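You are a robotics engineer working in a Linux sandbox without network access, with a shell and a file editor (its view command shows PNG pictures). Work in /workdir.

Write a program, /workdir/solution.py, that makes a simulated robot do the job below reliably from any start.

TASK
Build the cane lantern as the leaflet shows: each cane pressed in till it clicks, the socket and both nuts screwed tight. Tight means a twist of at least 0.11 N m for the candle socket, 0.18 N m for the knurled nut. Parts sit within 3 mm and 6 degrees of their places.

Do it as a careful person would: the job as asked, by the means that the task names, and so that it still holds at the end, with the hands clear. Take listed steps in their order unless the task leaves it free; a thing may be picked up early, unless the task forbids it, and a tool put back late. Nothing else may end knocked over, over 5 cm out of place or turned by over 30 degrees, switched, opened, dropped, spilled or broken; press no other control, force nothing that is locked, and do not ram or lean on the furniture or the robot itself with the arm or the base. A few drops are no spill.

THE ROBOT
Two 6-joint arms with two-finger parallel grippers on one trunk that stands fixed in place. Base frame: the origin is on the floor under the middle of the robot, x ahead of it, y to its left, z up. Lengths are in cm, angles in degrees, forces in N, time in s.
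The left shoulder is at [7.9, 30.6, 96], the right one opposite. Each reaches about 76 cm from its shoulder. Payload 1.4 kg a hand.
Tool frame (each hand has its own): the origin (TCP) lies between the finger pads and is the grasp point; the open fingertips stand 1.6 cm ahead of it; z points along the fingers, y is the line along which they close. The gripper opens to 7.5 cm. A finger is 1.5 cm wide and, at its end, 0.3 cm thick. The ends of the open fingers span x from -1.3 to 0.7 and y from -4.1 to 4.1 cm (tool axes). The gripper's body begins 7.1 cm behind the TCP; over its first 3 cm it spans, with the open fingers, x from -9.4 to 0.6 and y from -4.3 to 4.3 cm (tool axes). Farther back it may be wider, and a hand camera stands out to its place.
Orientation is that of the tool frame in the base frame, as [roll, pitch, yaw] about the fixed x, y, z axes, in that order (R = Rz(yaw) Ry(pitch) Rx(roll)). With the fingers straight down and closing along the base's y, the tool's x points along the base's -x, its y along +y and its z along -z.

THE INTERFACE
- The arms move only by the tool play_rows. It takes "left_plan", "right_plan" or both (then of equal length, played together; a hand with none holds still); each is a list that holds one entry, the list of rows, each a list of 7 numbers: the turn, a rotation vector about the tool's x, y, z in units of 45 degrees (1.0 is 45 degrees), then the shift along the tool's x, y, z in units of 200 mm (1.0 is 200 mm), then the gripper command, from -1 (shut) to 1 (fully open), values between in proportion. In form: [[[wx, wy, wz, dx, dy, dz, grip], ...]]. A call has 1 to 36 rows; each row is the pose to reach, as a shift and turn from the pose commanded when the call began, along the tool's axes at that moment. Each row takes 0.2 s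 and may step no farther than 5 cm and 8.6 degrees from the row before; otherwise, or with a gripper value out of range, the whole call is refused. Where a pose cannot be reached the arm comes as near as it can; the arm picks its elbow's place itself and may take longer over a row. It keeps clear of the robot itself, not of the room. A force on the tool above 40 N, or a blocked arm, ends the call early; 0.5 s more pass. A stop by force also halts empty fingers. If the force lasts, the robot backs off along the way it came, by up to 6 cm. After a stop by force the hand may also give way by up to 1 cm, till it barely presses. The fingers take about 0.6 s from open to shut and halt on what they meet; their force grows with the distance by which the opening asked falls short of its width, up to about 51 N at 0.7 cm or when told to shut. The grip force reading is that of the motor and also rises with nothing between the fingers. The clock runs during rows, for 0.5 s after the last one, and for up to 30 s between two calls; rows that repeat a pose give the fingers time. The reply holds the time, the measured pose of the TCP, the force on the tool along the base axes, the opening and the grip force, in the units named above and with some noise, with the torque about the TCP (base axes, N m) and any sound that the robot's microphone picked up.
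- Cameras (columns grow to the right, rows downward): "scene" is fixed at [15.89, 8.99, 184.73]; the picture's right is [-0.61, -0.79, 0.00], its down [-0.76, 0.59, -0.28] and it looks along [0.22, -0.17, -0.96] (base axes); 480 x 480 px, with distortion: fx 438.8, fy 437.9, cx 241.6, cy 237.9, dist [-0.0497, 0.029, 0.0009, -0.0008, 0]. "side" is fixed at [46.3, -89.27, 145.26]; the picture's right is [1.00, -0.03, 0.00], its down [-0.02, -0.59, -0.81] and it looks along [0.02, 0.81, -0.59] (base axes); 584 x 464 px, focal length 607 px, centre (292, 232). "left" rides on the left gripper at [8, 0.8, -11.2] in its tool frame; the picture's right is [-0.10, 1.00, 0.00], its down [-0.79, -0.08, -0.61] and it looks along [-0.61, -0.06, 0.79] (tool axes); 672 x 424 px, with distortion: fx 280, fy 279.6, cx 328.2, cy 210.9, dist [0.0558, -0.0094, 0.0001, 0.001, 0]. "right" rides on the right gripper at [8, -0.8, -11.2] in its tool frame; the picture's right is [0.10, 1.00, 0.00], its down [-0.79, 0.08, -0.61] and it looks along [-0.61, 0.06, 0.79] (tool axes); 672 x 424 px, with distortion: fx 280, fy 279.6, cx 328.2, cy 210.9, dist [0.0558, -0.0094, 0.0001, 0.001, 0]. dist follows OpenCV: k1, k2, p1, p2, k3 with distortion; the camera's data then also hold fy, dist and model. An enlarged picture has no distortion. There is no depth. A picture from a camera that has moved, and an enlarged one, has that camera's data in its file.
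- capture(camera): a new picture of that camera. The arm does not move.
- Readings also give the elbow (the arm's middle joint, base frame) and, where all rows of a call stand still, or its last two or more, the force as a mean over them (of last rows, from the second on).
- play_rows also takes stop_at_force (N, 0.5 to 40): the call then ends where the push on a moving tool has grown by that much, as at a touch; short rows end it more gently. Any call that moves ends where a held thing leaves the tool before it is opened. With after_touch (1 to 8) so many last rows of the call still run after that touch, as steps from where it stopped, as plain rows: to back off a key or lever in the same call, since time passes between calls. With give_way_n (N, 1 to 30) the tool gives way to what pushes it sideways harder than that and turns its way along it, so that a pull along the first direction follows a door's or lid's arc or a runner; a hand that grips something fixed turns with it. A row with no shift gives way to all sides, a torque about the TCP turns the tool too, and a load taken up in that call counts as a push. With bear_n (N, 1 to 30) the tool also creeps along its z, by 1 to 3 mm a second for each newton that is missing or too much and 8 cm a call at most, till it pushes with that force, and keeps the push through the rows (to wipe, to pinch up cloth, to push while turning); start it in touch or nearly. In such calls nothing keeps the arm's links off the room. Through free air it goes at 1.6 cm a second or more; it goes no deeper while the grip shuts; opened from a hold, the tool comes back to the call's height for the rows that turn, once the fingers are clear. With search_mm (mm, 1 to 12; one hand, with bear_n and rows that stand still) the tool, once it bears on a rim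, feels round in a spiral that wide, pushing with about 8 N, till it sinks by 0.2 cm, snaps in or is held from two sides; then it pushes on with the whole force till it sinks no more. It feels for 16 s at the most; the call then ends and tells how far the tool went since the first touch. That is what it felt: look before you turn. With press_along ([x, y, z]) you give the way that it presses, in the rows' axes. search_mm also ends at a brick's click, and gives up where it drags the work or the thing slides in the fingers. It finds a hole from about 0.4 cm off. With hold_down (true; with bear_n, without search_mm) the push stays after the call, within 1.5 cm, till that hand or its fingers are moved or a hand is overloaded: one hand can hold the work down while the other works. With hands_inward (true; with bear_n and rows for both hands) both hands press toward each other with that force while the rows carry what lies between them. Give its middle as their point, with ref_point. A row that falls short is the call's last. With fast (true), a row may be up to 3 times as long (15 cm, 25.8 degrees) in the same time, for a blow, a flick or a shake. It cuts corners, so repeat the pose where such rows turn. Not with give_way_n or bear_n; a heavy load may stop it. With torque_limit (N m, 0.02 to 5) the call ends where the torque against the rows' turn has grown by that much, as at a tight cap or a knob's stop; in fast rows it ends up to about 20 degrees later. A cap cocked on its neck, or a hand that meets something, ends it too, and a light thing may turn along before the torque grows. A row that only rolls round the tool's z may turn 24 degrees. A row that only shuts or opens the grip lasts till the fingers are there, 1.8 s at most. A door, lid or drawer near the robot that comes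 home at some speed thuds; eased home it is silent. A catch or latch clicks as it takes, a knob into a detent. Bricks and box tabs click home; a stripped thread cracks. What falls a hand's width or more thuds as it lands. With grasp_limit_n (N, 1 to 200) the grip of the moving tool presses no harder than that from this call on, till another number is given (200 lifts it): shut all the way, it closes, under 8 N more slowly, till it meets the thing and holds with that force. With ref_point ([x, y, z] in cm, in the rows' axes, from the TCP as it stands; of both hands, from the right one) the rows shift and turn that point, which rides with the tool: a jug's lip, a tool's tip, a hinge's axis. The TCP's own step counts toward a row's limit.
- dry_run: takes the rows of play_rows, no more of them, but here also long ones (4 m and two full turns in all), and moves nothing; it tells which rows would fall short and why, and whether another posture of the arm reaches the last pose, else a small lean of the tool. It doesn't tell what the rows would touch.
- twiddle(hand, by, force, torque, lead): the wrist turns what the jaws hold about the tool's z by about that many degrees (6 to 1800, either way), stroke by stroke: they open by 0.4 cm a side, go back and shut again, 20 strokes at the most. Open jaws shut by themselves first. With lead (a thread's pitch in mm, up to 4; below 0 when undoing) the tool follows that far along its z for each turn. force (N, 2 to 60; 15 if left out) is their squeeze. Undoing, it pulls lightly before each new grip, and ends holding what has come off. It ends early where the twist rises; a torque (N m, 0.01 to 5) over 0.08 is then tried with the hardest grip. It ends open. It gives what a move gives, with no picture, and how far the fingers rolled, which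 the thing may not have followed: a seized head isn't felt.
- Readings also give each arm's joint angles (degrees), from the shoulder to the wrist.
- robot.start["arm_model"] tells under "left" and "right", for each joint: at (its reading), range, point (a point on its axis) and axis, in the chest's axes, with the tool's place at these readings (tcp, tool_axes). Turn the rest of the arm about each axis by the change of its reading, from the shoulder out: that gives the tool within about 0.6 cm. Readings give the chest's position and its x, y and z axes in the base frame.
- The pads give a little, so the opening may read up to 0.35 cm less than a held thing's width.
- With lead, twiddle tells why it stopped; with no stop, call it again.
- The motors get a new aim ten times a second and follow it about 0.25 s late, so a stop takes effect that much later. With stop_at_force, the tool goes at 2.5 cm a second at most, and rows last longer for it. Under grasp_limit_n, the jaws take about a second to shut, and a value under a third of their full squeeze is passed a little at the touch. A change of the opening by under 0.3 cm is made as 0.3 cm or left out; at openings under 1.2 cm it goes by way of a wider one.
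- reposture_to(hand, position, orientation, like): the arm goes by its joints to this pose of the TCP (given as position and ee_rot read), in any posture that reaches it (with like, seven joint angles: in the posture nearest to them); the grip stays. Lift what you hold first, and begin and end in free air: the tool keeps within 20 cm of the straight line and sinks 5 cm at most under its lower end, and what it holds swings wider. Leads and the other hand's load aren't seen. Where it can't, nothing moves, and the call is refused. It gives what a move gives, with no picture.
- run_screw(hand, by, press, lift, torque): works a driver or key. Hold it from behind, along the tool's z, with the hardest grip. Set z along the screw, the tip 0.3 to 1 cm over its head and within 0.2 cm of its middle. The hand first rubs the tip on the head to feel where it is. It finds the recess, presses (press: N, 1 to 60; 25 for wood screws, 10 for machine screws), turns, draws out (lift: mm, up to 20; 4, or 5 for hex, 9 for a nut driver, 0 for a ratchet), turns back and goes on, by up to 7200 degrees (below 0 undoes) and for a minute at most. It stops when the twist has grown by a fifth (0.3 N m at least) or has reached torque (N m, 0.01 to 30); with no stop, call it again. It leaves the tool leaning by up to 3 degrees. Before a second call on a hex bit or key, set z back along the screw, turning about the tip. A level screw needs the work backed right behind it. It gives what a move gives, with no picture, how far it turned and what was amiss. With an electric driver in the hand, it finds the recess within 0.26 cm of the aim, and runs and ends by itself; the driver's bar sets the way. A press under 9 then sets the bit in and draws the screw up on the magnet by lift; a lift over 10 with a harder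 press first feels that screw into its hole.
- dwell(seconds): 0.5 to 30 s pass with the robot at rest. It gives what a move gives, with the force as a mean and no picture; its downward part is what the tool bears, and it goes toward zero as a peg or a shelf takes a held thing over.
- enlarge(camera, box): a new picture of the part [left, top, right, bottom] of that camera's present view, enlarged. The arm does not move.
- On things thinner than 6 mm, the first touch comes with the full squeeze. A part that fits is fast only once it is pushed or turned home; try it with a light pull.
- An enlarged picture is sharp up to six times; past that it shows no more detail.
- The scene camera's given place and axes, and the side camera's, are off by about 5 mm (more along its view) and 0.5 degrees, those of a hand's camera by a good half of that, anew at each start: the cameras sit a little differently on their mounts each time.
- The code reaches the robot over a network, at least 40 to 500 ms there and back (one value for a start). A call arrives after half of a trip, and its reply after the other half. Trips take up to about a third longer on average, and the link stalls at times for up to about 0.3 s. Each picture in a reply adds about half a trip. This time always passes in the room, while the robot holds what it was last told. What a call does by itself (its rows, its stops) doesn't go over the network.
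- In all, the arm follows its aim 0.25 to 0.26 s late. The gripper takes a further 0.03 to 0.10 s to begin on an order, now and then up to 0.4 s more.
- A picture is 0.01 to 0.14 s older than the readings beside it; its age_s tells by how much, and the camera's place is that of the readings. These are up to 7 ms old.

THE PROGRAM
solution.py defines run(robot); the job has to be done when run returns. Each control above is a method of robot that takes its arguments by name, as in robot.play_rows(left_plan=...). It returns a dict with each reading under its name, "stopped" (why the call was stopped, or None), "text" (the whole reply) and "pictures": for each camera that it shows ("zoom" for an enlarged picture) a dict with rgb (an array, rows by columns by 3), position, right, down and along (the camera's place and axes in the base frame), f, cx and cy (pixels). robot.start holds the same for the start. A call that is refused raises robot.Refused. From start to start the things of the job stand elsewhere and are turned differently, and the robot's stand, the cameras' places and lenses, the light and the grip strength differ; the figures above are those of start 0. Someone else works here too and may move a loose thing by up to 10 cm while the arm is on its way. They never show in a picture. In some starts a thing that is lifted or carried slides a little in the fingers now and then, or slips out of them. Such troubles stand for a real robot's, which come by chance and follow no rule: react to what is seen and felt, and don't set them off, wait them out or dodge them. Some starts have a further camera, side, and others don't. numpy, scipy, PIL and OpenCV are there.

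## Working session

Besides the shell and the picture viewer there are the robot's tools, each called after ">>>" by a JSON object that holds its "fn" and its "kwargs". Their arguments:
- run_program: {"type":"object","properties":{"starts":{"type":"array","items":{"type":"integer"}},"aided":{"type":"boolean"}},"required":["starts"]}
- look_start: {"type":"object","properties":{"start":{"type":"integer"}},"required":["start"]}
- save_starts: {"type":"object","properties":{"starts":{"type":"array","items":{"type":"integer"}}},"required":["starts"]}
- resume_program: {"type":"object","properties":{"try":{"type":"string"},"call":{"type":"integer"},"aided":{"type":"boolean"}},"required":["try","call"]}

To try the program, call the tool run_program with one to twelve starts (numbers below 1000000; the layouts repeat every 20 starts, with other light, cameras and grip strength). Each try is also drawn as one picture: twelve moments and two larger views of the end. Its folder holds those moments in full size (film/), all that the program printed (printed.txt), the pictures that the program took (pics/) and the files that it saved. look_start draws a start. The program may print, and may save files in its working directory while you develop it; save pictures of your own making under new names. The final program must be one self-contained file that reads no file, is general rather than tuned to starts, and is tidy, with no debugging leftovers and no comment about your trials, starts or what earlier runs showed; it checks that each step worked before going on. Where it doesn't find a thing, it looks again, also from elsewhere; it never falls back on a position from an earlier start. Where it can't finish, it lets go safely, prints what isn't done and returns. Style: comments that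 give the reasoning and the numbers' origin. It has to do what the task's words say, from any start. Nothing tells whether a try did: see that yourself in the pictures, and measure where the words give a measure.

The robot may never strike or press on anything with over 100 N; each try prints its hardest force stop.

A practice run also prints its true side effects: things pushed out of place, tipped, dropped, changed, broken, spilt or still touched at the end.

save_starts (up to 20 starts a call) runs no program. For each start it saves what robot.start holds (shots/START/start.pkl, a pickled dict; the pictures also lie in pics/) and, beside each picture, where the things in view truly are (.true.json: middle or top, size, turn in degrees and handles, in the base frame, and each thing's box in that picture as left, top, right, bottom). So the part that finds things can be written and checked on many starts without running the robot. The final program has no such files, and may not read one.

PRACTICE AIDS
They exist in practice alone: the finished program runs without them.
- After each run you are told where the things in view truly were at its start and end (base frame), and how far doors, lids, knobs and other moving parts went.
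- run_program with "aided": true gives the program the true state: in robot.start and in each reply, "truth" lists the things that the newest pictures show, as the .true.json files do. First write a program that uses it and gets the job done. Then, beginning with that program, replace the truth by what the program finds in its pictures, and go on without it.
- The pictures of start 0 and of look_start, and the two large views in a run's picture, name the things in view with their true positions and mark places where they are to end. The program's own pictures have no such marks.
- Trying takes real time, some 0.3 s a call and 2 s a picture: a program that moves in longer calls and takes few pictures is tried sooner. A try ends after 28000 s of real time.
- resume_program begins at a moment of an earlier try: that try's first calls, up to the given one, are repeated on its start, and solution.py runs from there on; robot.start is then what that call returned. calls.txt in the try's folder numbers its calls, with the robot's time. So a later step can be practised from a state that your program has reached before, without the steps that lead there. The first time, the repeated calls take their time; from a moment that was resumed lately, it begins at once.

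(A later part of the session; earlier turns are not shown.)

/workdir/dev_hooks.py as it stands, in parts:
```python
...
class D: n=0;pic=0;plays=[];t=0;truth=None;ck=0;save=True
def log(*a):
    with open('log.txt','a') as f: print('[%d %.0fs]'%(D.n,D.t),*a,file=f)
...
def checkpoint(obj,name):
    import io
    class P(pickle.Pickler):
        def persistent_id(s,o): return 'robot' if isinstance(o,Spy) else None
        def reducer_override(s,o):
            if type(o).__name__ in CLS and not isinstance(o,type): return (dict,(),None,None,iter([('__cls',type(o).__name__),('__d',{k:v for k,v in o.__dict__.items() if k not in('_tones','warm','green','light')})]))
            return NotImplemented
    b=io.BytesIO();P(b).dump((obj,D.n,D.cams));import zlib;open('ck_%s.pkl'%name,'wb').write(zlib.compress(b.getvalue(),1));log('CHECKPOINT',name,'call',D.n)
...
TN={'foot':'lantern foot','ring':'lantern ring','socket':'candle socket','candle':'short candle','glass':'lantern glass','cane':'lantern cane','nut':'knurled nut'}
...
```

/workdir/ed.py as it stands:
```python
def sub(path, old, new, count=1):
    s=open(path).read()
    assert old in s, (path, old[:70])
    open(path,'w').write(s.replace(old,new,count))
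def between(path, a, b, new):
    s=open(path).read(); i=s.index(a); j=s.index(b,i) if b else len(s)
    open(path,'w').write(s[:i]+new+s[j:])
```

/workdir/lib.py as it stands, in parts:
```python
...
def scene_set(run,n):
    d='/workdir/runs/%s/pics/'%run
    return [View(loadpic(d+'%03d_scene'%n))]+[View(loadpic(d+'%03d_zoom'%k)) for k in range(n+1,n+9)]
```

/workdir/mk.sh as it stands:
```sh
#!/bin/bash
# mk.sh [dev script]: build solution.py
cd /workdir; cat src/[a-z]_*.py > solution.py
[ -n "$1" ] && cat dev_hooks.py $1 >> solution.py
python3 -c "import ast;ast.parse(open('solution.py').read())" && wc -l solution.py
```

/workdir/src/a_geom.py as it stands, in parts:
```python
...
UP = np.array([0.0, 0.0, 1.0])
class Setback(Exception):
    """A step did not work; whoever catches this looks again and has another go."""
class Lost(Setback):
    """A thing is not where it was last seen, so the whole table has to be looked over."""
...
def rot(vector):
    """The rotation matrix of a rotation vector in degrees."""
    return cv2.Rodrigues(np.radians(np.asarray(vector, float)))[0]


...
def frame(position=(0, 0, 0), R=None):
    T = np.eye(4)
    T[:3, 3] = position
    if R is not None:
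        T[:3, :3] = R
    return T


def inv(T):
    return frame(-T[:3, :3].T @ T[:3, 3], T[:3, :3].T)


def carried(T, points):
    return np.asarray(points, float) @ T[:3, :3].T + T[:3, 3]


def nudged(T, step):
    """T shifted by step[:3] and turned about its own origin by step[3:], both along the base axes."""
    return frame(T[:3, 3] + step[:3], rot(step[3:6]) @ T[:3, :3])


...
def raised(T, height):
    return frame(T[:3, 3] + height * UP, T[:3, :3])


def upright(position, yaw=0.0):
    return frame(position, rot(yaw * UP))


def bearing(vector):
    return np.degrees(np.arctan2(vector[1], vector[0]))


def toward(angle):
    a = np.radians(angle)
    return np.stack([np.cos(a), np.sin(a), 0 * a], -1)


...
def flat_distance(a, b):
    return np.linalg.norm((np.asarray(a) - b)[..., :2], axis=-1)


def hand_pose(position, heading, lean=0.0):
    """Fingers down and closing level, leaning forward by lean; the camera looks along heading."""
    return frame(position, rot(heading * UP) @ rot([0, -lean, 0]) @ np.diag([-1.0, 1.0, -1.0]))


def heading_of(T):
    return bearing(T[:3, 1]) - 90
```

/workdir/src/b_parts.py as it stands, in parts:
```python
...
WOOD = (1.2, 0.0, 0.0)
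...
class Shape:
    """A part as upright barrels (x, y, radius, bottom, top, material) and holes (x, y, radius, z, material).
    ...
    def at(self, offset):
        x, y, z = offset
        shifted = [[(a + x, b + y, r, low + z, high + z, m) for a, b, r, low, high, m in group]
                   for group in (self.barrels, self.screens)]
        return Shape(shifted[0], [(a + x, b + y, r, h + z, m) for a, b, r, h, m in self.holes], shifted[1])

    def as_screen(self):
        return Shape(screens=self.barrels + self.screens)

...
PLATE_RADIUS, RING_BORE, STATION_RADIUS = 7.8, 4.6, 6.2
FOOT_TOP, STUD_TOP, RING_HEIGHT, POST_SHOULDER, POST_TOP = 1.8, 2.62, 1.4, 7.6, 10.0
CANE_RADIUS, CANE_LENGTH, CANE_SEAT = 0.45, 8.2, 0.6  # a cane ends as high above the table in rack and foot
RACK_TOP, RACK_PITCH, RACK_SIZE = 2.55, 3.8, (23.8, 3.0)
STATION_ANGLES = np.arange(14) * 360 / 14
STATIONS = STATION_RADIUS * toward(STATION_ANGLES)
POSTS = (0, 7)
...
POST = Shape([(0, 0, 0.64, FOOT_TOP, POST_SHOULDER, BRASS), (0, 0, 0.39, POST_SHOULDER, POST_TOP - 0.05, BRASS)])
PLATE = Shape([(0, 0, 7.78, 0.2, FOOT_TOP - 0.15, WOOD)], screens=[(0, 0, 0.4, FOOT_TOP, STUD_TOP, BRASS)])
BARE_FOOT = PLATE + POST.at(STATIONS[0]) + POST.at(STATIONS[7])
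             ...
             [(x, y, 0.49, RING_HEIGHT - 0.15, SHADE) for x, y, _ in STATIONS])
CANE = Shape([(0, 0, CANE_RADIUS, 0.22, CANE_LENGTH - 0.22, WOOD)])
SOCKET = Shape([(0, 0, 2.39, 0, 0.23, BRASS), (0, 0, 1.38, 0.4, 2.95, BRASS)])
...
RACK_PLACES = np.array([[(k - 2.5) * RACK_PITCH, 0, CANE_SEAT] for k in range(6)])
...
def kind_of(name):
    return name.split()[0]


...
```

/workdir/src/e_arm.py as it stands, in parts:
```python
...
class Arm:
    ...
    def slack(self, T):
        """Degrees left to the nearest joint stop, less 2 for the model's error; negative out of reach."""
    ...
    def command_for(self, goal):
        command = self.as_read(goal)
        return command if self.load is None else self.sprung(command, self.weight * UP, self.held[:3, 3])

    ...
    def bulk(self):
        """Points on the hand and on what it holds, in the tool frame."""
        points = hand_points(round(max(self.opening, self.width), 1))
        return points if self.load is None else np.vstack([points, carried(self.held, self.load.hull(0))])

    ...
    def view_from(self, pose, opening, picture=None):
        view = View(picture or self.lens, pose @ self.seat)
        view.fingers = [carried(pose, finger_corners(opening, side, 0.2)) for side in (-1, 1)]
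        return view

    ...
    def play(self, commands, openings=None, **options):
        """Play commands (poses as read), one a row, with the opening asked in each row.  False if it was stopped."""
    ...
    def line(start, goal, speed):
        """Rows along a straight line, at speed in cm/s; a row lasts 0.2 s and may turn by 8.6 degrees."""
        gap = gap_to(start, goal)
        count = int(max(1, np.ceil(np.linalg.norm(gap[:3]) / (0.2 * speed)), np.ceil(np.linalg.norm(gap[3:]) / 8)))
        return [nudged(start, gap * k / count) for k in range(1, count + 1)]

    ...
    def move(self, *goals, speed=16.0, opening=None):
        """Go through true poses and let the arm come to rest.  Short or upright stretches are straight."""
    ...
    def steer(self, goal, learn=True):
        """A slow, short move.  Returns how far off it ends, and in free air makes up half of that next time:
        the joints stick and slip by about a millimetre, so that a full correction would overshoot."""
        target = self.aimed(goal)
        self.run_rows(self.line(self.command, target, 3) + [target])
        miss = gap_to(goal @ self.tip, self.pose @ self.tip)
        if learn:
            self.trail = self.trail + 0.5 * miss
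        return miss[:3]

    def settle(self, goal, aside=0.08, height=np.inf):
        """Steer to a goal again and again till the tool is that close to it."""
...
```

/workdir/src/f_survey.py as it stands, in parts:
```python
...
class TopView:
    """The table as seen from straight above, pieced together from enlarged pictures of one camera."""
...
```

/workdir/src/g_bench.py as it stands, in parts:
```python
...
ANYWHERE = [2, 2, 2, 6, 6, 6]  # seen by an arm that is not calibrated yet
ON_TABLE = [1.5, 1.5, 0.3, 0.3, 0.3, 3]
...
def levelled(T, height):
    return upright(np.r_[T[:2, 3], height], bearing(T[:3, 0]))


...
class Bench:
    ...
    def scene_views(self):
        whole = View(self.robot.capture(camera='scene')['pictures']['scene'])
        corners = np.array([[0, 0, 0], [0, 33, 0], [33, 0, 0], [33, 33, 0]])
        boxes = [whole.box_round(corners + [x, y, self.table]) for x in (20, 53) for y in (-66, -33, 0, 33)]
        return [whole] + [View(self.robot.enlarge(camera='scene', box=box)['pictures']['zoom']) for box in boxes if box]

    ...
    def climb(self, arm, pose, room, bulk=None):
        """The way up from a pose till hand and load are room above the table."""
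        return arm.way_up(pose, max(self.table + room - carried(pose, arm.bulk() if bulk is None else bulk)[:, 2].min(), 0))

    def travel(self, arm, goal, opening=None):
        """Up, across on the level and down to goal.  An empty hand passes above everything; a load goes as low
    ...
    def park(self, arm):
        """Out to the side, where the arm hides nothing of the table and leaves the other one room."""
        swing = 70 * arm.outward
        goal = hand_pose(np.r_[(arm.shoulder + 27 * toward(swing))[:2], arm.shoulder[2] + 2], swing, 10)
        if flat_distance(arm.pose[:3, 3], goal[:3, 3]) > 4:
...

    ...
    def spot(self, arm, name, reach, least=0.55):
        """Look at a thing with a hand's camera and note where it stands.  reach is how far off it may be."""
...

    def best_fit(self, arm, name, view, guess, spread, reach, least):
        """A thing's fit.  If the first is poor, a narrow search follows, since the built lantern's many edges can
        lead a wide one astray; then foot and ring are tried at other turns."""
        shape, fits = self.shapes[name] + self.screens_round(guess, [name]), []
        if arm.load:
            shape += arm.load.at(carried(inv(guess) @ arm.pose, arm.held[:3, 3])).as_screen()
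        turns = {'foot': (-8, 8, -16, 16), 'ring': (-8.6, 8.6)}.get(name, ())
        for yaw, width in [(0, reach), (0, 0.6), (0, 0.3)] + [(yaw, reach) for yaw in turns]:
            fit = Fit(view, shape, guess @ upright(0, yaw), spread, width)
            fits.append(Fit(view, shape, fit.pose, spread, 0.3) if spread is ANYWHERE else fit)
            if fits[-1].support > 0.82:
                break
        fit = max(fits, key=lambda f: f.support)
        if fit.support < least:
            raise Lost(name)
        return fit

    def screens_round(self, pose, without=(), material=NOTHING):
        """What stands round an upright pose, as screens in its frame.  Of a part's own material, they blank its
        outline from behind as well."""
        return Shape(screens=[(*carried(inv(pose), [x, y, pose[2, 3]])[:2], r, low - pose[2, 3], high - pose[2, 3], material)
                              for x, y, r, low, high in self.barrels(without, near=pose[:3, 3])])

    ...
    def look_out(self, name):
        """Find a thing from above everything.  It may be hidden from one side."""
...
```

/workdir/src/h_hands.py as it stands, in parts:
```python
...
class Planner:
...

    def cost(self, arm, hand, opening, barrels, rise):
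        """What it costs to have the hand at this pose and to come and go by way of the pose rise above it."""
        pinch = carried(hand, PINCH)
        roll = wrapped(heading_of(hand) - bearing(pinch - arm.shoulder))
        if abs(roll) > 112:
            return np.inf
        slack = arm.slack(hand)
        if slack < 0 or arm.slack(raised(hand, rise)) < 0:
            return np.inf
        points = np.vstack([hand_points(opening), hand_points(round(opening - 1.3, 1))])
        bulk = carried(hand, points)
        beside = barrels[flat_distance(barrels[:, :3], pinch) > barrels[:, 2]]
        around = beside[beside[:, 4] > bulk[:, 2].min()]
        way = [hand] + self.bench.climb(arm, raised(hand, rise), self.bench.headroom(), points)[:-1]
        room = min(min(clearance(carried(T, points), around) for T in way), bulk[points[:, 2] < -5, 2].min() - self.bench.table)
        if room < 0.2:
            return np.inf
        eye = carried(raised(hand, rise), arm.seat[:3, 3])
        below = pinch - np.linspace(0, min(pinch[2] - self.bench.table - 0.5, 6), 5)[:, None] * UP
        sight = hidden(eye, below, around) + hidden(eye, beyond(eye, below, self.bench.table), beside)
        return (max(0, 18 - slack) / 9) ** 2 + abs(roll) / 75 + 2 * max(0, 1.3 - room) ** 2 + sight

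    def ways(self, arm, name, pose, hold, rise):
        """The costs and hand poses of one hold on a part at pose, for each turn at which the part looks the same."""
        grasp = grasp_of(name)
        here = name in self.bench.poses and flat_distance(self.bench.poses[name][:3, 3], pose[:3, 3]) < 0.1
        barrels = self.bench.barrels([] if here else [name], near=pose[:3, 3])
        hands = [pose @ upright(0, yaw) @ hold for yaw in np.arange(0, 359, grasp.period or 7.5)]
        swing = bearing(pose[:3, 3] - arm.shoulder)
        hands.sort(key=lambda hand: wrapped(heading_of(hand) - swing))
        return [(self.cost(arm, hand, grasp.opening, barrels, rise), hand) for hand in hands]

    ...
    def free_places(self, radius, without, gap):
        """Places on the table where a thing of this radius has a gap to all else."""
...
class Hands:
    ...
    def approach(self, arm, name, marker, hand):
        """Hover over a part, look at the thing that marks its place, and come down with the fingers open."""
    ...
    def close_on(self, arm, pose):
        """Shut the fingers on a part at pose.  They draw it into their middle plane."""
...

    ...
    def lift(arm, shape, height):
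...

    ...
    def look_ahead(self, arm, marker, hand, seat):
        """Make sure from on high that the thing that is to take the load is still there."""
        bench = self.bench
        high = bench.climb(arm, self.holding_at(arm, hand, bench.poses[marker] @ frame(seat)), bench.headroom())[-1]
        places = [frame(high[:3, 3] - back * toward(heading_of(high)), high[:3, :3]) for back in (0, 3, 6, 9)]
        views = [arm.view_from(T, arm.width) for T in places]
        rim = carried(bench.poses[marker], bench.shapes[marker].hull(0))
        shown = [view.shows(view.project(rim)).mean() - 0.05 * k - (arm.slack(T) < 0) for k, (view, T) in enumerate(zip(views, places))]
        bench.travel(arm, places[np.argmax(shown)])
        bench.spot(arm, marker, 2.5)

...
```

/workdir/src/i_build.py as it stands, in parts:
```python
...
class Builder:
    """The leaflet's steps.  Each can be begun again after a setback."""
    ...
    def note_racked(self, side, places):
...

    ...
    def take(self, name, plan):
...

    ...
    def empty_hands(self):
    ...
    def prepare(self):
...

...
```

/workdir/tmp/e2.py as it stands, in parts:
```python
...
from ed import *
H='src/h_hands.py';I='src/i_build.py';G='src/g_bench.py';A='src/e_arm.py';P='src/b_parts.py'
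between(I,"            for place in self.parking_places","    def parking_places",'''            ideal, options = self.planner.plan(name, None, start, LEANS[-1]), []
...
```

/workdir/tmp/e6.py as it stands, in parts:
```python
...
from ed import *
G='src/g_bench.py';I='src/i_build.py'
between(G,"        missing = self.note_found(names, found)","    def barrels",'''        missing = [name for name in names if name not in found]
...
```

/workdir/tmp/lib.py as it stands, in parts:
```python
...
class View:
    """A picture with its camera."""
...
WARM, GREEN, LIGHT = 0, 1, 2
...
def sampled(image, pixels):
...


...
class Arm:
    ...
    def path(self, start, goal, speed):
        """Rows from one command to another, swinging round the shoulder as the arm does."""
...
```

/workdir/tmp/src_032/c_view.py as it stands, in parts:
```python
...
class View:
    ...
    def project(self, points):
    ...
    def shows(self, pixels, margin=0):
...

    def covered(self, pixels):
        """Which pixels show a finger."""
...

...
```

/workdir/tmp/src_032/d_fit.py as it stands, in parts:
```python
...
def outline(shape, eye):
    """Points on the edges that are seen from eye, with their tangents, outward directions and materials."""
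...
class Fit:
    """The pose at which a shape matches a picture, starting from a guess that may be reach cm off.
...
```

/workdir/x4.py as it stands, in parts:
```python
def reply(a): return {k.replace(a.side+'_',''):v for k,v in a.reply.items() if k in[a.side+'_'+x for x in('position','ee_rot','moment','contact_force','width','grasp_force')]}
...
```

View /workdir/runs/036_start60/pics/000_scene.png

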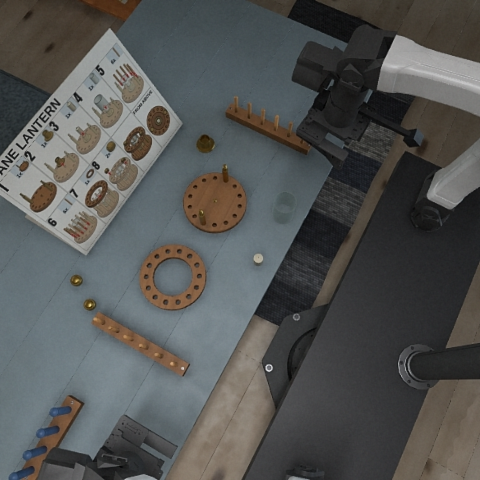

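```bash
cd /workdir; cp -r src tmp/src_036; cat ed.py; cat > /tmp/e1.py <<'E'
import sys; sys.path.insert(0,'/workdir')
from ed import *
sub('src/b_parts.py',"""CANE = Shape([(0, 0, CANE_RADIUS""","""RING_WALL = Shape(screens=[(x, y, 1.65, 0, RING_HEIGHT, WOOD) for x, y, _ in STATION_RADIUS * toward(np.arange(0, 360, 12))])
CANE = Shape([(0, 0, CANE_RADIUS""")
between('src/g_bench.py',"    def best_fit(self","    def screens_round",'''    def as_seen(self, arm, hand, name, pose):
        """A thing's shape with all that may hide it from the camera.  A held ring can be looked through."""
        shape = self.shapes[name] + self.screens_round(pose, [name])
        if not arm.load:
            return shape
        return shape + (RING_WALL if arm.name == 'ring' else arm.load).at(carried(inv(pose) @ hand, arm.held[:3, 3])).as_screen()

    def in_view(self, arm, hand, name):
        """How many points of a thing's outline the camera would show with the hand at this pose."""
        view, pose = arm.view_from(hand, arm.width), self.poses[name]
        points = outline(self.as_seen(arm, hand, name, pose), carried(inv(pose), view.pose[:3, 3]))[0]
        pixels = view.project(carried(pose, points))
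        return np.sum(view.shows(pixels, 4) & ~view.covered(pixels))

    def best_fit(self, arm, name, view, guess, spread, reach, least):
        """A thing's fit.  If the first is poor, a narrow search follows, since the built lantern's many edges can
        lead a wide one astray.  Other turns of foot and ring are tried only in a free view from afar."""
        shape, fits, afar = self.as_seen(arm, arm.pose, name, guess), [], reach > 2 and not arm.load
        turns = {'foot': (-8, 8, -16, 16), 'ring': (-8.6, 8.6)}.get(name, ()) if afar else ()
        for yaw, width in [(0, reach), (0, 0.6), (0, 0.3)] + [(yaw, reach) for yaw in turns]:
            fit = Fit(view, shape, guess @ upright(0, yaw), spread, width)
            fits.append(Fit(view, shape, fit.pose, spread, 0.3) if spread is ANYWHERE else fit)
            if fits[-1].support > 0.82:
                break
        fit = max(fits, key=lambda f: f.support)
        if name == 'foot' and afar and spread is ON_TABLE:  # little but the posts tells one station from the next
            others = [Fit(view, shape, fit.pose @ upright(0, STATION_ANGLES[k]), spread, 0.3) for k in (1, 2, 3, -1, -2, -3)]
            fit = max([fit] + [other for other in others if other.support > fit.support + 0.02], key=lambda f: f.support)
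        if fit.support < least:
            raise Lost(name)
        return fit

''')
between('src/h_hands.py',"        views = [arm.view_from(T, arm.width) for T in places]","        bench.spot(arm, marker, 2.5)",'''        shown = [bench.in_view(arm, T, marker) * (1 - 0.08 * k) * (arm.slack(T) >= 0) for k, T in enumerate(places)]
        bench.travel(arm, places[np.argmax(shown)])
''')
sub('src/h_hands.py','''    def cost(self, arm, hand, opening, barrels, rise):
        """What it costs to have the hand at this pose and to come and go by way of the pose rise above it."""''','''    def cost(self, arm, hand, opening, barrels, rise, spare):
        """What it costs to have the hand at this pose and to come and go by way of the pose rise above it, with
        some reach to spare."""''')
sub('src/h_hands.py','''        if slack < 0 or arm.slack(raised(hand, rise)) < 0:''','''        farthest = nudged(hand, np.r_[rise * UP + spare * toward(bearing(pinch - arm.shoulder)), 0, 0, 0])
        if slack < 0 or arm.slack(farthest) < 0:''')
sub('src/h_hands.py','''        return [(self.cost(arm, hand, grasp.opening, barrels, rise), hand) for hand in hands]''','''        spare = 0 if here else 1  # feeling about for a seat takes the hand that much farther out
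        return [(self.cost(arm, hand, grasp.opening, barrels, rise, spare), hand) for hand in hands]''')
sub('src/e_arm.py','''        if learn:
            self.trail = self.trail + 0.5 * miss
''','''        if learn:
            if np.linalg.norm(miss[:3]) > 2:
                raise Setback('the hand does not follow')
            self.trail = self.trail + np.clip(0.5 * miss, -0.4, 0.4)
''')
E
python3 /tmp/e1.py; grep -n "between" -A8 ed.py | head -20; sed -n '/def look_ahead/,/def line_up/p' src/h_hands.py; cat t40.py
```

```text
def sub(path, old, new, count=1):
    s=open(path).read()
    assert old in s, (path, old[:70])
    open(path,'w').write(s.replace(old,new,count))
def between(path, a, b, new):
    s=open(path).read(); i=s.index(a); j=s.index(b,i) if b else len(s)
    open(path,'w').write(s[:i]+new+s[j:])
5:def between(path, a, b, new):
6-    s=open(path).read(); i=s.index(a); j=s.index(b,i) if b else len(s)
7-    open(path,'w').write(s[:i]+new+s[j:])
    def look_ahead(self, arm, marker, hand, seat):
        """Make sure from on high that the thing that is to take the load is still there."""
        bench = self.bench
        high = bench.climb(arm, self.holding_at(arm, hand, bench.poses[marker] @ frame(seat)), bench.headroom())[-1]
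        places = [frame(high[:3, 3] - back * toward(heading_of(high)), high[:3, :3]) for back in (0, 3, 6, 9)]
        shown = [bench.in_view(arm, T, marker) * (1 - 0.08 * k) * (arm.slack(T) >= 0) for k, T in enumerate(places)]
        bench.travel(arm, places[np.argmax(shown)])
        bench.spot(arm, marker, 2.5)

    def line_up(self, arm, marker, hand, seat, mouth, hover):
from lib import *
import re
st=pickle.load(open('shots/0/start.pkl','rb'))
def mkview(jpg,pose,f,centre,fingers):
    v=View(dict(rgb=cv2.imdecode(jpg,1),f=f[0],fy=f[1],cx=centre[0],cy=centre[1]),pose);v.fingers=fingers;return v
res={};ims=[]
for d in sorted(glob.glob('runs/%s_*'%sys.argv[1])):
    B=Builder(FakeRobot(st));b=B.bench
    for f in sorted(glob.glob(d+'/after_*.pkl')):
        name,jpg,pose,ff,centre,fingers,foot,t=pickle.load(open(f,'rb'));v=mkview(jpg,pose,ff,centre,fingers)
        k=kind_of(name);stn=int(name.split()[1]) if k=='cane' else {'nut 1':0,'nut 2':7}.get(name)
        seat=B.seat_of(name,stn)
        if k=='cane' or name in B.fitted and k!='nut': B.note_fitted(name,seat);continue
        again=name in B.fitted;B.fitted.pop(name,None)
        if B.fitted: B.note_fitted(*list(B.fitted.items())[0])
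        rest=b.shapes['foot'];B.note_fitted(name,seat)
        lan=Fit(v,b.shapes['foot'],foot,ON_TABLE,1.0)
        if lan.support<.8: lan=max(lan,Fit(v,b.shapes['foot'],foot,ON_TABLE,.3),key=lambda f:f.support)
        g=lan.pose@frame(seat);sc=rest.at(-seat).as_screen()
        if k in('candle','socket'): sc=Shape(screens=[s for s in sc.screens if s[2]>.5 or np.hypot(*s[:2])>1])
        fit=Fit(v,SHAPES[k]+sc,g,[.05,.05,.6,1,1,1],0.9)
        res.setdefault(k+'2'*again,[]).append('%s:%.2f/%.2f/%d/%+.2f'%(d[-2:],lan.support,fit.support,fit.count,fit.step[2]))
        if d.endswith(sys.argv[2]): ims.append(cv2.resize(overlay(fit),(400,330)))
for k in res: print(k,*res[k])
ims+=[0*ims[0]]*(8-len(ims));cv2.imwrite('tmp/a.png',np.vstack([np.hstack(ims[:4]),np.hstack(ims[4:8])]))
```

```bash
cd /workdir; cat > /tmp/e1.py <<'E'
import sys; sys.path.insert(0,'/workdir')
from ed import *
between('src/g_bench.py',"        if name == 'foot' and afar and spread is ON_TABLE","        if fit.support < least",'''        if name == 'foot' and afar:  # only the posts tell one station from the next
            turned = [fit.pose @ upright(0, STATION_ANGLES[k]) for k in (0, 1, -1, 2, -2, 3, -3)]
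            brass = [sampled(view.tones, view.project(carried(T, POST_ENDS)))[..., GREEN].mean() for T in turned]
            if max(brass) > brass[0] + 0.05:
                fit = Fit(view, shape, turned[np.argmax(brass)], spread, 0.3)
''')
sub('src/b_parts.py',"PLATE = Shape(","POST_ENDS = STATIONS[list(POSTS), None] + np.linspace(9.2, 9.8, 7)[:, None] * UP  # brass, with or without ring and nuts\nPLATE = Shape(")
E
python3 /tmp/e1.py; cat > t42.py <<'E'
from lib import *
st=pickle.load(open('shots/0/start.pkl','rb'))
def mkview(jpg,pose,f,centre,fingers):
    v=View(dict(rgb=cv2.imdecode(jpg,1),f=f[0],fy=f[1],cx=centre[0],cy=centre[1]),pose);v.fingers=fingers;return v
for d in sorted(glob.glob('runs/%s_*'%sys.argv[1])):
    out=[]
    for f in sorted(glob.glob(d+'/after_*.pkl')):
        name,jpg,pose,ff,centre,fingers,foot,t=pickle.load(open(f,'rb'));v=mkview(jpg,pose,ff,centre,fingers)
        if name in('socket','cane 6','ring','nut 1','nut 2'):
            b=np.array([sampled(v.tones, v.project(carried(foot@upright(0,STATION_ANGLES[k]), POST_ENDS)))[..., GREEN].mean() for k in (0, 1, -1, 2, -2, 3, -3)])
            out.append('%s %.2f/%.2f'%(name[0]+name[-1],b[0],b[1:].max()))
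    print(d[-2:],'; '.join(out))
E
python3 t42.py 036
```

```text
60 st 0.14/0.15; st 0.21/0.13; c6 0.26/0.17
61 st 0.19/0.05; st 0.12/0.11; c6 0.24/0.06
62 st 0.18/0.19; st 0.30/0.19; c6 0.26/0.12; rg 0.28/0.07; n1 0.25/0.05; n1 0.15/0.05; n2 0.13/0.05; n2 0.13/0.06
63 st 0.12/0.02; st 0.24/0.13; c6 0.12/0.11; rg 0.02/0.21; n1 0.13/0.20; n1 0.02/0.14; n1 0.02/0.13; n1 0.03/0.10
66 st 0.26/0.03; st 0.28/0.18; c6 0.23/0.05; rg 0.11/0.03; n1 0.13/0.05; n1 0.23/0.04; n2 0.12/0.05; n2 0.24/0.03
71 st 0.13/0.20; st 0.22/0.05; c6 0.29/0.14; rg 0.28/0.05; n1 0.12/0.03; n1 0.14/0.05; n2 0.24/0.06; n2 0.25/0.05
74 st 0.24/0.03; st 0.13/0.15; c6 0.26/0.10; rg 0.26/0.02; n1 0.11/0.01; n1 0.11/0.02; n2 0.15/0.05; n2 0.12/0.06
75 st 0.13/0.17; st 0.31/0.13; c6 0.25/0.04; rg 0.25/0.06
76 st 0.21/0.17; st 0.28/0.02; c6 0.28/0.17; rg 0.13/0.03; n1 0.27/0.04; n1 0.13/0.03; n2 0.24/0.03; n2 0.12/0.02
77 st 0.26/0.13; st 0.21/0.11; c6 0.24/0.02; rg 0.00/0.20
78 st 0.29/0.15; st 0.22/0.16; c6 0.22/0.10; rg 0.22/0.04; n1 0.12/0.03; n1 0.27/0.01; n2 0.25/0.04; n2 0.23/0.05
79 st 0.12/0.15; st 0.28/0.11; c6 0.19/0.01
```

```bash
cd /workdir; cat > /tmp/e1.py <<'E'
import sys; sys.path.insert(0,'/workdir')
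from ed import *
sub('src/g_bench.py','''            if max(brass) > brass[0] + 0.05:
                fit = Fit(view, shape, turned[np.argmax(brass)], spread, 0.3)
''','''            other = Fit(view, shape, turned[np.argmax(brass)], spread, 0.3) if max(brass) > brass[0] + 0.05 else fit
            fit = other if other.support > fit.support - 0.03 else fit
''')
E
python3 /tmp/e1.py; cat > x14.py <<'E'
def alltrue(robot):
    robot.capture(camera='scene');return [t for t in D.truth]
@dev_run
def run(robot):
    B=Builder(robot);D.save=False;B.prepare();bench,hands=B.bench,B.hands;checkpoint(B,'00')
    top=bench.top_view;xs=top.grid[...,0][top.top];log('EDGE',xs.min())
    def drop(arm,name,h,k):
        b=arm.bulk();p=arm.pose
        spots=B.planner.free_places(1,[],6);spots=spots[(flat_distance(spots,arm.shoulder)<50)&(flat_distance(spots,arm.shoulder)>33)&(flat_distance(spots,np.zeros(3))>36)]
        d=flat_distance(spots,p[:3,3]);spots=spots[d>8];tgt=spots[np.random.default_rng(k).integers(len(spots))]
        g=hand_pose(np.r_[tgt[:2],90],bearing(tgt-arm.shoulder),10);g=arm.pose@np.eye(4)
        g=frame(np.r_[tgt[:2],g[2,3]],rot((bearing(tgt-arm.shoulder)-heading_of(g))*UP)@g[:3,:3]);g=raised(g,bench.table+h-carried(g,b)[:,2].min())
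        v=toward(bearing(tgt-arm.shoulder)+90*arm.outward*-1)*3
        bench.travel(arm,frame(g[:3,3]-v,g[:3,:3]))
        rows=arm.line(arm.command,arm.command_for(frame(g[:3,3]+v,g[:3,:3])),10)
        w=arm.width+0.9
        arm.play(rows+rows[-1:]*2,[w]*(len(rows)+2));arm.load=arm.name=None
        heard=arm.reply.get('heard')
        arm.move(*bench.climb(arm,arm.pose,14));bench.park(arm);robot.dwell(seconds=2)
        T=alltrue(robot)
        c=[t for t in T if t['name']==TN[kind_of(name)] and (kind_of(name)!='cane' or t['tilt']>20)]
        log('DROP',name,'h',h,'at',tgt[:2],heard,[(t['centre'],t['tilt'],t['yaw']) for t in c])
    k=0
    for side in('right','left'):
        arm=[a for a in B.arms if a.side==side][0];rack=side+' rack'
        for place in range(4):
            k+=1
            try:
                start=levelled(bench.poses[rack],bench.table)@frame(RACK_PLACES[place])
                plan=B.planner.plan('cane 1',start,start,arms=[arm])
                hands.approach(arm,'cane 1',rack,plan.take);hands.close_on(arm,bench.poses[rack]@frame(RACK_PLACES[place]))
                B.note_racked(side,[j for j in B.racked[side] if j!=place]);hands.lift(arm,CANE,RACK_TOP+1)
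                drop(arm,'cane 1',(3,12)[k%2],k)
            except Setback as e: log('ERR',e);B.empty_hands()
    for name in('candle','socket','nut 1','glass'):
        k+=1
        try:
            bench.look_out(name);s=levelled(bench.poses[name],bench.table);plan=B.planner.plan(name,s,s,30)
            if plan: B.take(name,plan);drop(plan.arm,name,(3,12)[int(bench.poses['foot'][0,3]*10)%2],k)
        except Setback as e: log('ERR',e);B.empty_hands()
    checkpoint(B,'01');bench.scene_views()
E
bash mk.sh x14.py
```

```text
2075 solution.py
```

>>> {"fn": "run_program", "kwargs": {"starts": [60,62,66], "aided": true}}

```text
start 60: the program ran to its end; ended at 559 s after 273 calls; force stops 0; side effects: none; picture: runs/037_start60/film.png
truly, at the start (base frame, cm): lantern foot middle [51.2, -14.7, 79.0], turned 93.0 degrees; short candle middle [34.9, -6.5, 75.9], turned 107.0 degrees; lantern glass middle [35.3, -20.3, 77.8], turned 59.0 degrees; lantern ring middle [50.6, 6.3, 74.7], turned -74.0 degrees; candle socket middle [61.5, -27.8, 75.5], turned -55.0 degrees; lantern cane middle [39.5, 23.0, 78.7], turned -90.0 degrees; lantern cane middle [43.3, 23.0, 78.7], turned -90.0 degrees; lantern cane middle [47.1, 23.0, 78.7], turned -90.0 degrees; lantern cane middle [50.9, 23.0, 78.7], turned -90.0 degrees; lantern cane middle [54.7, 23.0, 78.7], turned -90.0 degrees; lantern cane middle [58.5, 23.0, 78.7], turned -90.0 degrees; lantern cane middle [39.5, -39.0, 78.7], turned -90.0 degrees; lantern cane middle [43.3, -39.0, 78.7], turned -90.0 degrees; lantern cane middle [47.1, -39.0, 78.7], turned -90.0 degrees; lantern cane middle [50.9, -39.0, 78.7], turned -90.0 degrees; lantern cane middle [54.7, -39.0, 78.7], turned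 -90.0 degrees
truly, at the end (base frame, cm): lantern foot middle [51.2, -14.7, 79.0], turned 93.0 degrees; short candle middle [39.4, -51.3, 75.9], turned 40.0 degrees; lantern glass middle [35.4, -32.4, 76.8], turned 104.0 degrees; lantern ring middle [50.6, 6.3, 74.7], turned -74.0 degrees; candle socket middle [41.5, -26.8, 75.5], turned -61.0 degrees; lantern cane middle [41.8, 38.9, 78.1], turned -21.0 degrees; lantern cane middle [37.5, 38.7, 78.1], turned -20.0 degrees; lantern cane middle [45.7, 35.7, 78.1], turned -25.0 degrees; lantern cane middle [41.8, 37.8, 78.1], turned -37.0 degrees; lantern cane middle [54.7, 23.0, 78.7], turned -90.0 degrees; lantern cane middle [58.5, 23.0, 78.7], turned -90.0 degrees; lantern cane middle [44.7, -54.1, 74.5], turned -131.0 degrees; lantern cane middle [48.4, -46.3, 74.5], turned -9.0 degrees; lantern cane middle [47.2, -33.4, 78.1], turned -23.0 degrees; lantern cane middle [44.4, -27.6, 74.5], turned 10.0 degrees; lantern cane middle [54.7, -39.0, 78.7], turned -90.0 degrees

start 62: the program ran to its end; ended at 569 s after 289 calls; force stops 0; side effects: none; picture: runs/037_start62/film.png
truly, at the start (base frame, cm): lantern foot middle [53.2, 1.5, 79.0], turned 5.0 degrees; short candle middle [47.2, -39.2, 75.9], turned -145.0 degrees; lantern glass middle [77.6, -25.2, 77.8], turned 21.0 degrees; lantern ring middle [38.2, 21.6, 74.7], turned -14.0 degrees; candle socket middle [50.3, -12.6, 75.5], turned -38.0 degrees; lantern cane middle [39.5, 33.0, 78.7], turned -90.0 degrees; lantern cane middle [43.3, 33.0, 78.7], turned -90.0 degrees; lantern cane middle [47.1, 33.0, 78.7], turned -90.0 degrees; lantern cane middle [50.9, 33.0, 78.7], turned -90.0 degrees; lantern cane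 middle [54.7, 33.0, 78.7], turned -90.0 degrees; lantern cane middle [58.5, 33.0, 78.7], turned -90.0 degrees; lantern cane middle [39.5, -29.0, 78.7], turned -90.0 degrees; lantern cane middle [43.3, -29.0, 78.7], turned -90.0 degrees; lantern cane middle [47.1, -29.0, 78.7], turned -90.0 degrees; lantern cane middle [50.9, -29.0, 78.7], turned -90.0 degrees; lantern cane middle [54.7, -29.0, 78.7], turned -90.0 degrees
truly, at the end (base frame, cm): lantern foot middle [53.2, 1.5, 79.0], turned 5.0 degrees; short candle middle [36.6, -44.1, 75.9], turned -155.0 degrees; lantern glass middle [77.6, -25.2, 77.8], turned 21.0 degrees; lantern ring middle [38.2, 21.6, 74.7], turned -14.0 degrees; candle socket middle [45.9, -45.8, 75.5], turned -76.0 degrees; lantern cane middle [42.7, 45.8, 78.1], turned -138.0 degrees; lantern cane middle [38.7, 44.9, 78.1], turned -129.0 degrees; lantern cane middle [47.2, 33.0, 78.7], turned -94.0 degrees; lantern cane middle [43.6, 47.6, 78.1], turned -128.0 degrees; lantern cane middle [54.7, 33.0, 78.7], turned -90.0 degrees; lantern cane middle [58.5, 33.0, 78.7], turned -90.0 degrees; lantern cane middle [39.2, -17.9, 78.1], turned -127.0 degrees; lantern cane middle [41.2, -51.4, 78.1], turned -176.0 degrees; lantern cane middle [40.3, -49.3, 78.1], turned -175.0 degrees; lantern cane middle [41.9, -11.9, 78.1], turned -120.0 degrees; lantern cane middle [54.7, -29.0, 78.7], turned -90.0 degrees

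start 66: the program ran to its end; ended at 622 s after 312 calls; force stops 0; side effects: none; picture: runs/037_start66/film.png
truly, at the start (base frame, cm): lantern foot middle [60.4, -16.3, 79.0], turned -175.0 degrees; short candle middle [46.0, -14.2, 75.9], turned -165.0 degrees; lantern glass middle [39.0, -43.7, 77.8], turned -145.0 degrees; lantern ring middle [56.9, 12.3, 74.7], turned 50.0 degrees; candle socket middle [39.0, -3.7, 75.5], turned -86.0 degrees; lantern cane middle [39.5, 28.0, 78.7], turned -90.0 degrees; lantern cane middle [43.3, 28.0, 78.7], turned -90.0 degrees; lantern cane middle [47.1, 28.0, 78.7], turned -90.0 degrees; lantern cane middle [50.9, 28.0, 78.7], turned -90.0 degrees; lantern cane middle [54.7, 28.0, 78.7], turned -90.0 degrees; lantern cane middle [58.5, 28.0, 78.7], turned -90.0 degrees; lantern cane middle [39.5, -34.0, 78.7], turned -90.0 degrees; lantern cane middle [43.3, -34.0, 78.7], turned -90.0 degrees; lantern cane middle [47.1, -34.0, 78.7], turned -90.0 degrees; lantern cane middle [50.9, -34.0, 78.7], turned -90.0 degrees; lantern cane middle [54.7, -34.0, 78.7], turned -90.0 degrees
truly, at the end (base frame, cm): lantern foot middle [60.4, -16.3, 79.0], turned -175.0 degrees; short candle middle [40.2, -23.7, 75.9], turned -180.0 degrees; lantern glass middle [48.7, -24.5, 77.4], turned -57.0 degrees; lantern ring middle [56.9, 12.3, 74.7], turned 50.0 degrees; candle socket middle [47.3, -10.7, 75.5], turned -94.0 degrees; lantern cane middle [39.5, 44.4, 74.4], turned 42.0 degrees; lantern cane middle [39.9, 39.5, 78.1], turned -19.0 degrees; lantern cane middle [47.0, 39.2, 78.1], turned -21.0 degrees; lantern cane middle [39.4, 42.3, 75.1], turned -52.0 degrees; lantern cane middle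 [54.7, 28.0, 78.7], turned -90.0 degrees; lantern cane middle [58.5, 28.0, 78.7], turned -90.0 degrees; lantern cane middle [39.3, -28.7, 74.5], turned -32.0 degrees; lantern cane middle [48.7, -43.4, 74.5], turned -6.0 degrees; lantern cane middle [47.0, -34.1, 78.7], turned -86.0 degrees; lantern cane middle [47.3, -23.6, 74.4], turned 13.0 degrees; lantern cane middle [54.7, -34.0, 78.7], turned -90.0 degrees
```

```bash
cd /workdir; grep -hE "DROP|ERR|EDGE|Error" runs/037_start*/log.txt | cut -c1-330
```

```text
[68 136s] EDGE 30.25
[85 173s] DROP cane 1 h 12 at [ 42.45 -49.22] thud []
[102 206s] DROP cane 1 h 3 at [ 48.52 -49.22] None [([48.4, -46.3, 74.5], 90, -9.0)]
[118 238s] DROP cane 1 h 12 at [ 47.51 -31.01] thud [([48.4, -46.3, 74.5], 90, -9.0)]
[135 272s] DROP cane 1 h 3 at [ 45.48 -30.  ] None [([48.4, -46.3, 74.5], 90, -9.0), ([44.6, -27.6, 74.5], 90, 10.0)]
[151 306s] DROP cane 1 h 12 at [43.46 35.74] thud [([48.4, -46.3, 74.5], 90, -9.0), ([44.6, -27.6, 74.5], 90, 10.0)]
[168 341s] DROP cane 1 h 3 at [39.42 35.74] None [([48.4, -46.3, 74.5], 90, -9.0), ([44.6, -27.6, 74.5], 90, 10.0)]
[185 376s] DROP cane 1 h 12 at [48.52 32.71] thud [([48.4, -46.3, 74.5], 90, -9.0), ([44.6, -27.6, 74.5], 90, 10.0)]
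[203 412s] DROP cane 1 h 3 at [44.47 34.73] None [([48.4, -46.3, 74.5], 90, -9.0), ([44.6, -27.6, 74.5], 90, 10.0)]
[222 455s] DROP candle h 3 at [ 40.43 -49.22] None [([39.4, -51.3, 75.9], 0, 40.0)]
[240 495s] DROP socket h 3 at [ 43.46 -27.98] None [([43.9, -30.3, 76.0], 14, -53.0)]
[245 511s] ERR the nut 1 is not where it was
[264 556s] DROP glass h 3 at [ 40.43 -28.99] None [([35.4, -32.4, 76.8], 90, 104.0)]
[68 138s] EDGE 30.0
[85 177s] DROP cane 1 h 12 at [ 38.93 -14.41] thud []
[102 212s] DROP cane 1 h 3 at [ 43.97 -47.69] None []
[118 246s] DROP cane 1 h 12 at [ 42.96 -45.67] thud []
[135 281s] DROP cane 1 h 3 at [40.94 -8.36] None []
[151 312s] DROP cane 1 h 12 at [42.96 44.07] thud []
[168 344s] DROP cane 1 h 3 at [38.93 43.06] None []
[180 366s] ERR a move was cut short
[222 428s] DROP cane 1 h 3 at [43.97 46.08] None []
[240 465s] DROP candle h 3 at [ 38.93 -40.63] None [([36.6, -44.1, 75.9], 0, -155.0)]
[259 510s] DROP socket h 3 at [ 48.   -41.64] None [([45.9, -45.8, 75.5], 0, -76.0)]
[278 559s] DROP nut 1 h 3 at [35.9  -4.33] None []
[58 120s] EDGE 29.75
[75 160s] DROP cane 1 h 12 at [ 41.82 -21.75] thud []
[92 193s] DROP cane 1 h 3 at [ 50.92 -46.01] None [([48.7, -43.4, 74.5], 90, -6.0)]
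[103 215s] ERR a move was cut short
[153 292s] DROP cane 1 h 3 at [ 48.9  -24.79] None [([48.7, -43.4, 74.5], 90, -6.0), ([47.5, -23.6, 74.5], 90, 13.0)]
[169 327s] DROP cane 1 h 12 at [42.83 37.89] thud [([48.7, -43.4, 74.5], 90, -6.0), ([47.5, -23.6, 74.5], 90, 13.0)]
[186 363s] DROP cane 1 h 3 at [40.81 36.87] None [([48.7, -43.4, 74.5], 90, -6.0), ([47.5, -23.6, 74.5], 90, 13.0)]
[203 399s] DROP cane 1 h 12 at [48.9  36.87] thud [([48.7, -43.4, 74.5], 90, -6.0), ([47.5, -23.6, 74.5], 90, 13.0)]
[224 440s] DROP cane 1 h 3 at [42.83 40.92] None [([39.5, 44.4, 74.4], 90, 42.0), ([39.4, 42.3, 75.1], 100, -52.0), ([48.7, -43.4, 74.5], 90, -6.0), ([47.5, -23.6, 74.5], 90, 13.0)]
[243 481s] DROP candle h 3 at [ 40.81 -20.74] None [([40.4, -23.9, 75.9], 0, 180.0)]
[261 524s] DROP socket h 3 at [46.88 -7.6 ] None [([47.3, -10.7, 75.5], 0, -94.0)]
[284 574s] DROP nut 1 h 3 at [37.78 -7.6 ] None []
[303 618s] DROP glass h 3 at [ 43.85 -22.76] None [([48.7, -24.5, 77.4], 101, -57.0)]
```

```bash
cd /workdir; for s in 62 66; do grep -B7 -A6 "ERR a move" runs/037_start$s/log.txt | cut -c1-200; done; grep -B8 "ERR the nut" runs/037_start60/log.txt | cut -c1-200; cat t36.py
```

```text
[171 351s]   spot left rack [48.49 34.32 74.13] yaw 1.2 tilt 0.5 
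[173 354s]   steer z 83.83 miss [ 0.    0.11  0.05 -0.07 -0.28  0.14]
[174 355s]   steer z 82.83 miss [-0.05  0.04  0.02 -0.07  0.24  0.04]
[175 357s]   steer z 82.23 miss [ 0.07  0.09  0.06  0.02 -0.32  0.04]
[176 358s]   steer z 81.83 miss [-0.03  0.04 -0.01  0.06 -0.23  0.04]
[177 359s]   grip (0, 200) width 0.74
[180 366s]    play_rows {'left hand out of reach, approached as far as the arm can': 'row 1 (row 1: joint 4 at its end (1 is at the shoulder); short by 0.6 cm and 0.0 degrees)'}
[180 366s] ERR a move was cut short
[181 367s]   grip (0,) width 0.74
[181 367s] lower_into> left cane 1 [46.62 34.2  82.77] heading 69 lean 0
[183 371s]    fit f0183_68.jpg r9.9 sup 1.00 n 202 step [-0.05 -0.02 -0.1   0.54  0.07  0.01]
[183 371s]   spot left rack [48.44 34.3  74.08] yaw 1.2 tilt 0.5 
[186 375s]    fit f0186_69.jpg r0.5 sup 1.00 n 58 step [ 0.04  0.06  0.    0.13 -0.04  0.  ]
[186 375s]    fit f0186_70.jpg r0.5 sup 1.00 n 58 step [ 0.06  0.06 -0.03  0.13 -0.13  0.  ]
[95 201s]   spot right rack [ 49.82 -33.84  74.07] yaw 0.8 tilt 0.4 
[97 204s]   steer z 83.77 miss [-0.56  0.27  0.51  0.13 -0.73  0.24]
[98 206s]   steer z 82.77 miss [-0.43  0.18  0.16 -0.04 -0.07 -0.26]
[99 207s]   steer z 82.17 miss [-0.25  0.16  0.03 -0.03  0.15 -0.26]
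[100 208s]   steer z 81.77 miss [-0.07  0.08 -0.02  0.05  0.41  0.15]
[101 210s]   grip (0, 200) width 0.73
[103 215s]    play_rows {'right hand out of reach, approached as far as the arm can': 'row 8 (row 8: joint 4 at its end (1 is at the shoulder); short by 1.9 cm and 5.0 degrees)'}
[103 215s] ERR a move was cut short
[104 216s]   grip (0,) width 0.76
[104 216s] lower_into> right cane 1 [ 48.02 -33.78  82.7 ] heading -67 lean 0
[106 218s]    fit f0106_50.jpg r9.9 sup 1.00 n 206 step [-0.04  0.08  0.03 -0.41 -0.    0.23]
[106 218s]   spot right rack [ 49.78 -33.76  74.01] yaw 1.1 tilt 0.4 
[109 223s]    fit f0109_51.jpg r0.5 sup 0.76 n 58 step [ 0.05  0.01 -0.02 -0.05 -0.15 -0.  ]
[109 223s]    fit f0109_52.jpg r0.5 sup 0.78 n 58 step [ 0.21 -0.01 -0.24 -0.17 -0.77 -0.  ]
[233 478s]   grip (0, 30) width 2.83
[240 495s] DROP socket h 3 at [ 43.46 -27.98] None [([43.9, -30.3, 76.0], 14, -53.0)]
[242 502s]    fit f0242_70.jpg r1.3 sup 0.98 n 41 step [ 0.01 -0.11 -0.14  0.02  0.01  0.  ]
[242 502s]   spot nut 1 [64.92 20.45 73.88] yaw 0.0 tilt 0.0 
[242 502s] approach> left nut 1 [64.46 20.64 76.15] heading -22 lean 30
[245 511s]    fit f0245_71.jpg r1.3 sup 0.00 n 10 step [0. 0. 0. 0. 0. 0.]
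[245 511s]    fit f0245_72.jpg r1.3 sup 0.00 n 10 step [0. 0. 0. 0. 0. 0.]
[245 511s]    fit f0245_73.jpg r1.3 sup 0.00 n 10 step [0. 0. 0. 0. 0. 0.]
[245 511s] ERR the nut 1 is not where it was
import re,sys,glob,numpy as np
for f in sorted(glob.glob('runs/%s_*/log.txt'%sys.argv[1])):
    L=open(f).read().split('\n');out=[]
    for i,l in enumerate(L):
        if 'look_in_hand' in l:
            sup=float(re.search(r'sup (\S+)',l)[1]);st=np.array(re.search(r'step \[(.*?)\]',L[i-1])[1].split(),float);ws=float(re.search(r'sup (\S+)',L[i-1])[1])
            if sup<.7 or (ws>.7 and (np.abs(st[:3]).max()>.5 or abs(st[4])>4)): out.append('%s %s s%.2f/%.2f(%.1f,%.1f,%.0fd)'%(l.split()[0],l.split()[3][:4],sup,ws,st[0],st[2],st[4]))
    print(f[14:16],*out)
```

```bash
cd /workdir; ls runs/037_start60/pics | tail -20 | tr '\n' ' '; cat > t43.py <<'E'
from lib import *
ims=[]
for run in('037_start60','037_start66'):
    n=max(int(f[-13:-10]) for f in glob.glob('runs/%s/pics/*_scene.png'%run))
    V=scene_set(run,n);top=TopView(V,74,[np.array([7.9,30.6,96]),np.array([7.9,-30.6,96])])
    rgb=np.zeros(top.grid.shape,np.uint8);dep=np.zeros(top.top.shape)
    for v in V:
        p=v.project(top.grid);ins=np.minimum(p,v.size-1-p).min(-1).clip(0,10)*v.f[0];b=ins>dep;rgb[b]=sampled(v.rgb,p)[b];dep[b]=ins[b]
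    ims.append(cv2.resize(rgb[40:240,:,::-1][::-1,::-1],None,fx=2.2,fy=2.2,interpolation=cv2.INTER_CUBIC))
cv2.imwrite('tmp/a.png',np.vstack(ims))
E
python3 t43.py
```

```text
303_scene.json 303_scene.png 304_scene.json 304_scene.png 305_zoom.json 305_zoom.png 306_zoom.json 306_zoom.png 307_zoom.json 307_zoom.png 308_zoom.json 308_zoom.png 309_zoom.json 309_zoom.png 310_zoom.json 310_zoom.png 311_zoom.json 311_zoom.png 312_zoom.json 312_zoom.png 
```

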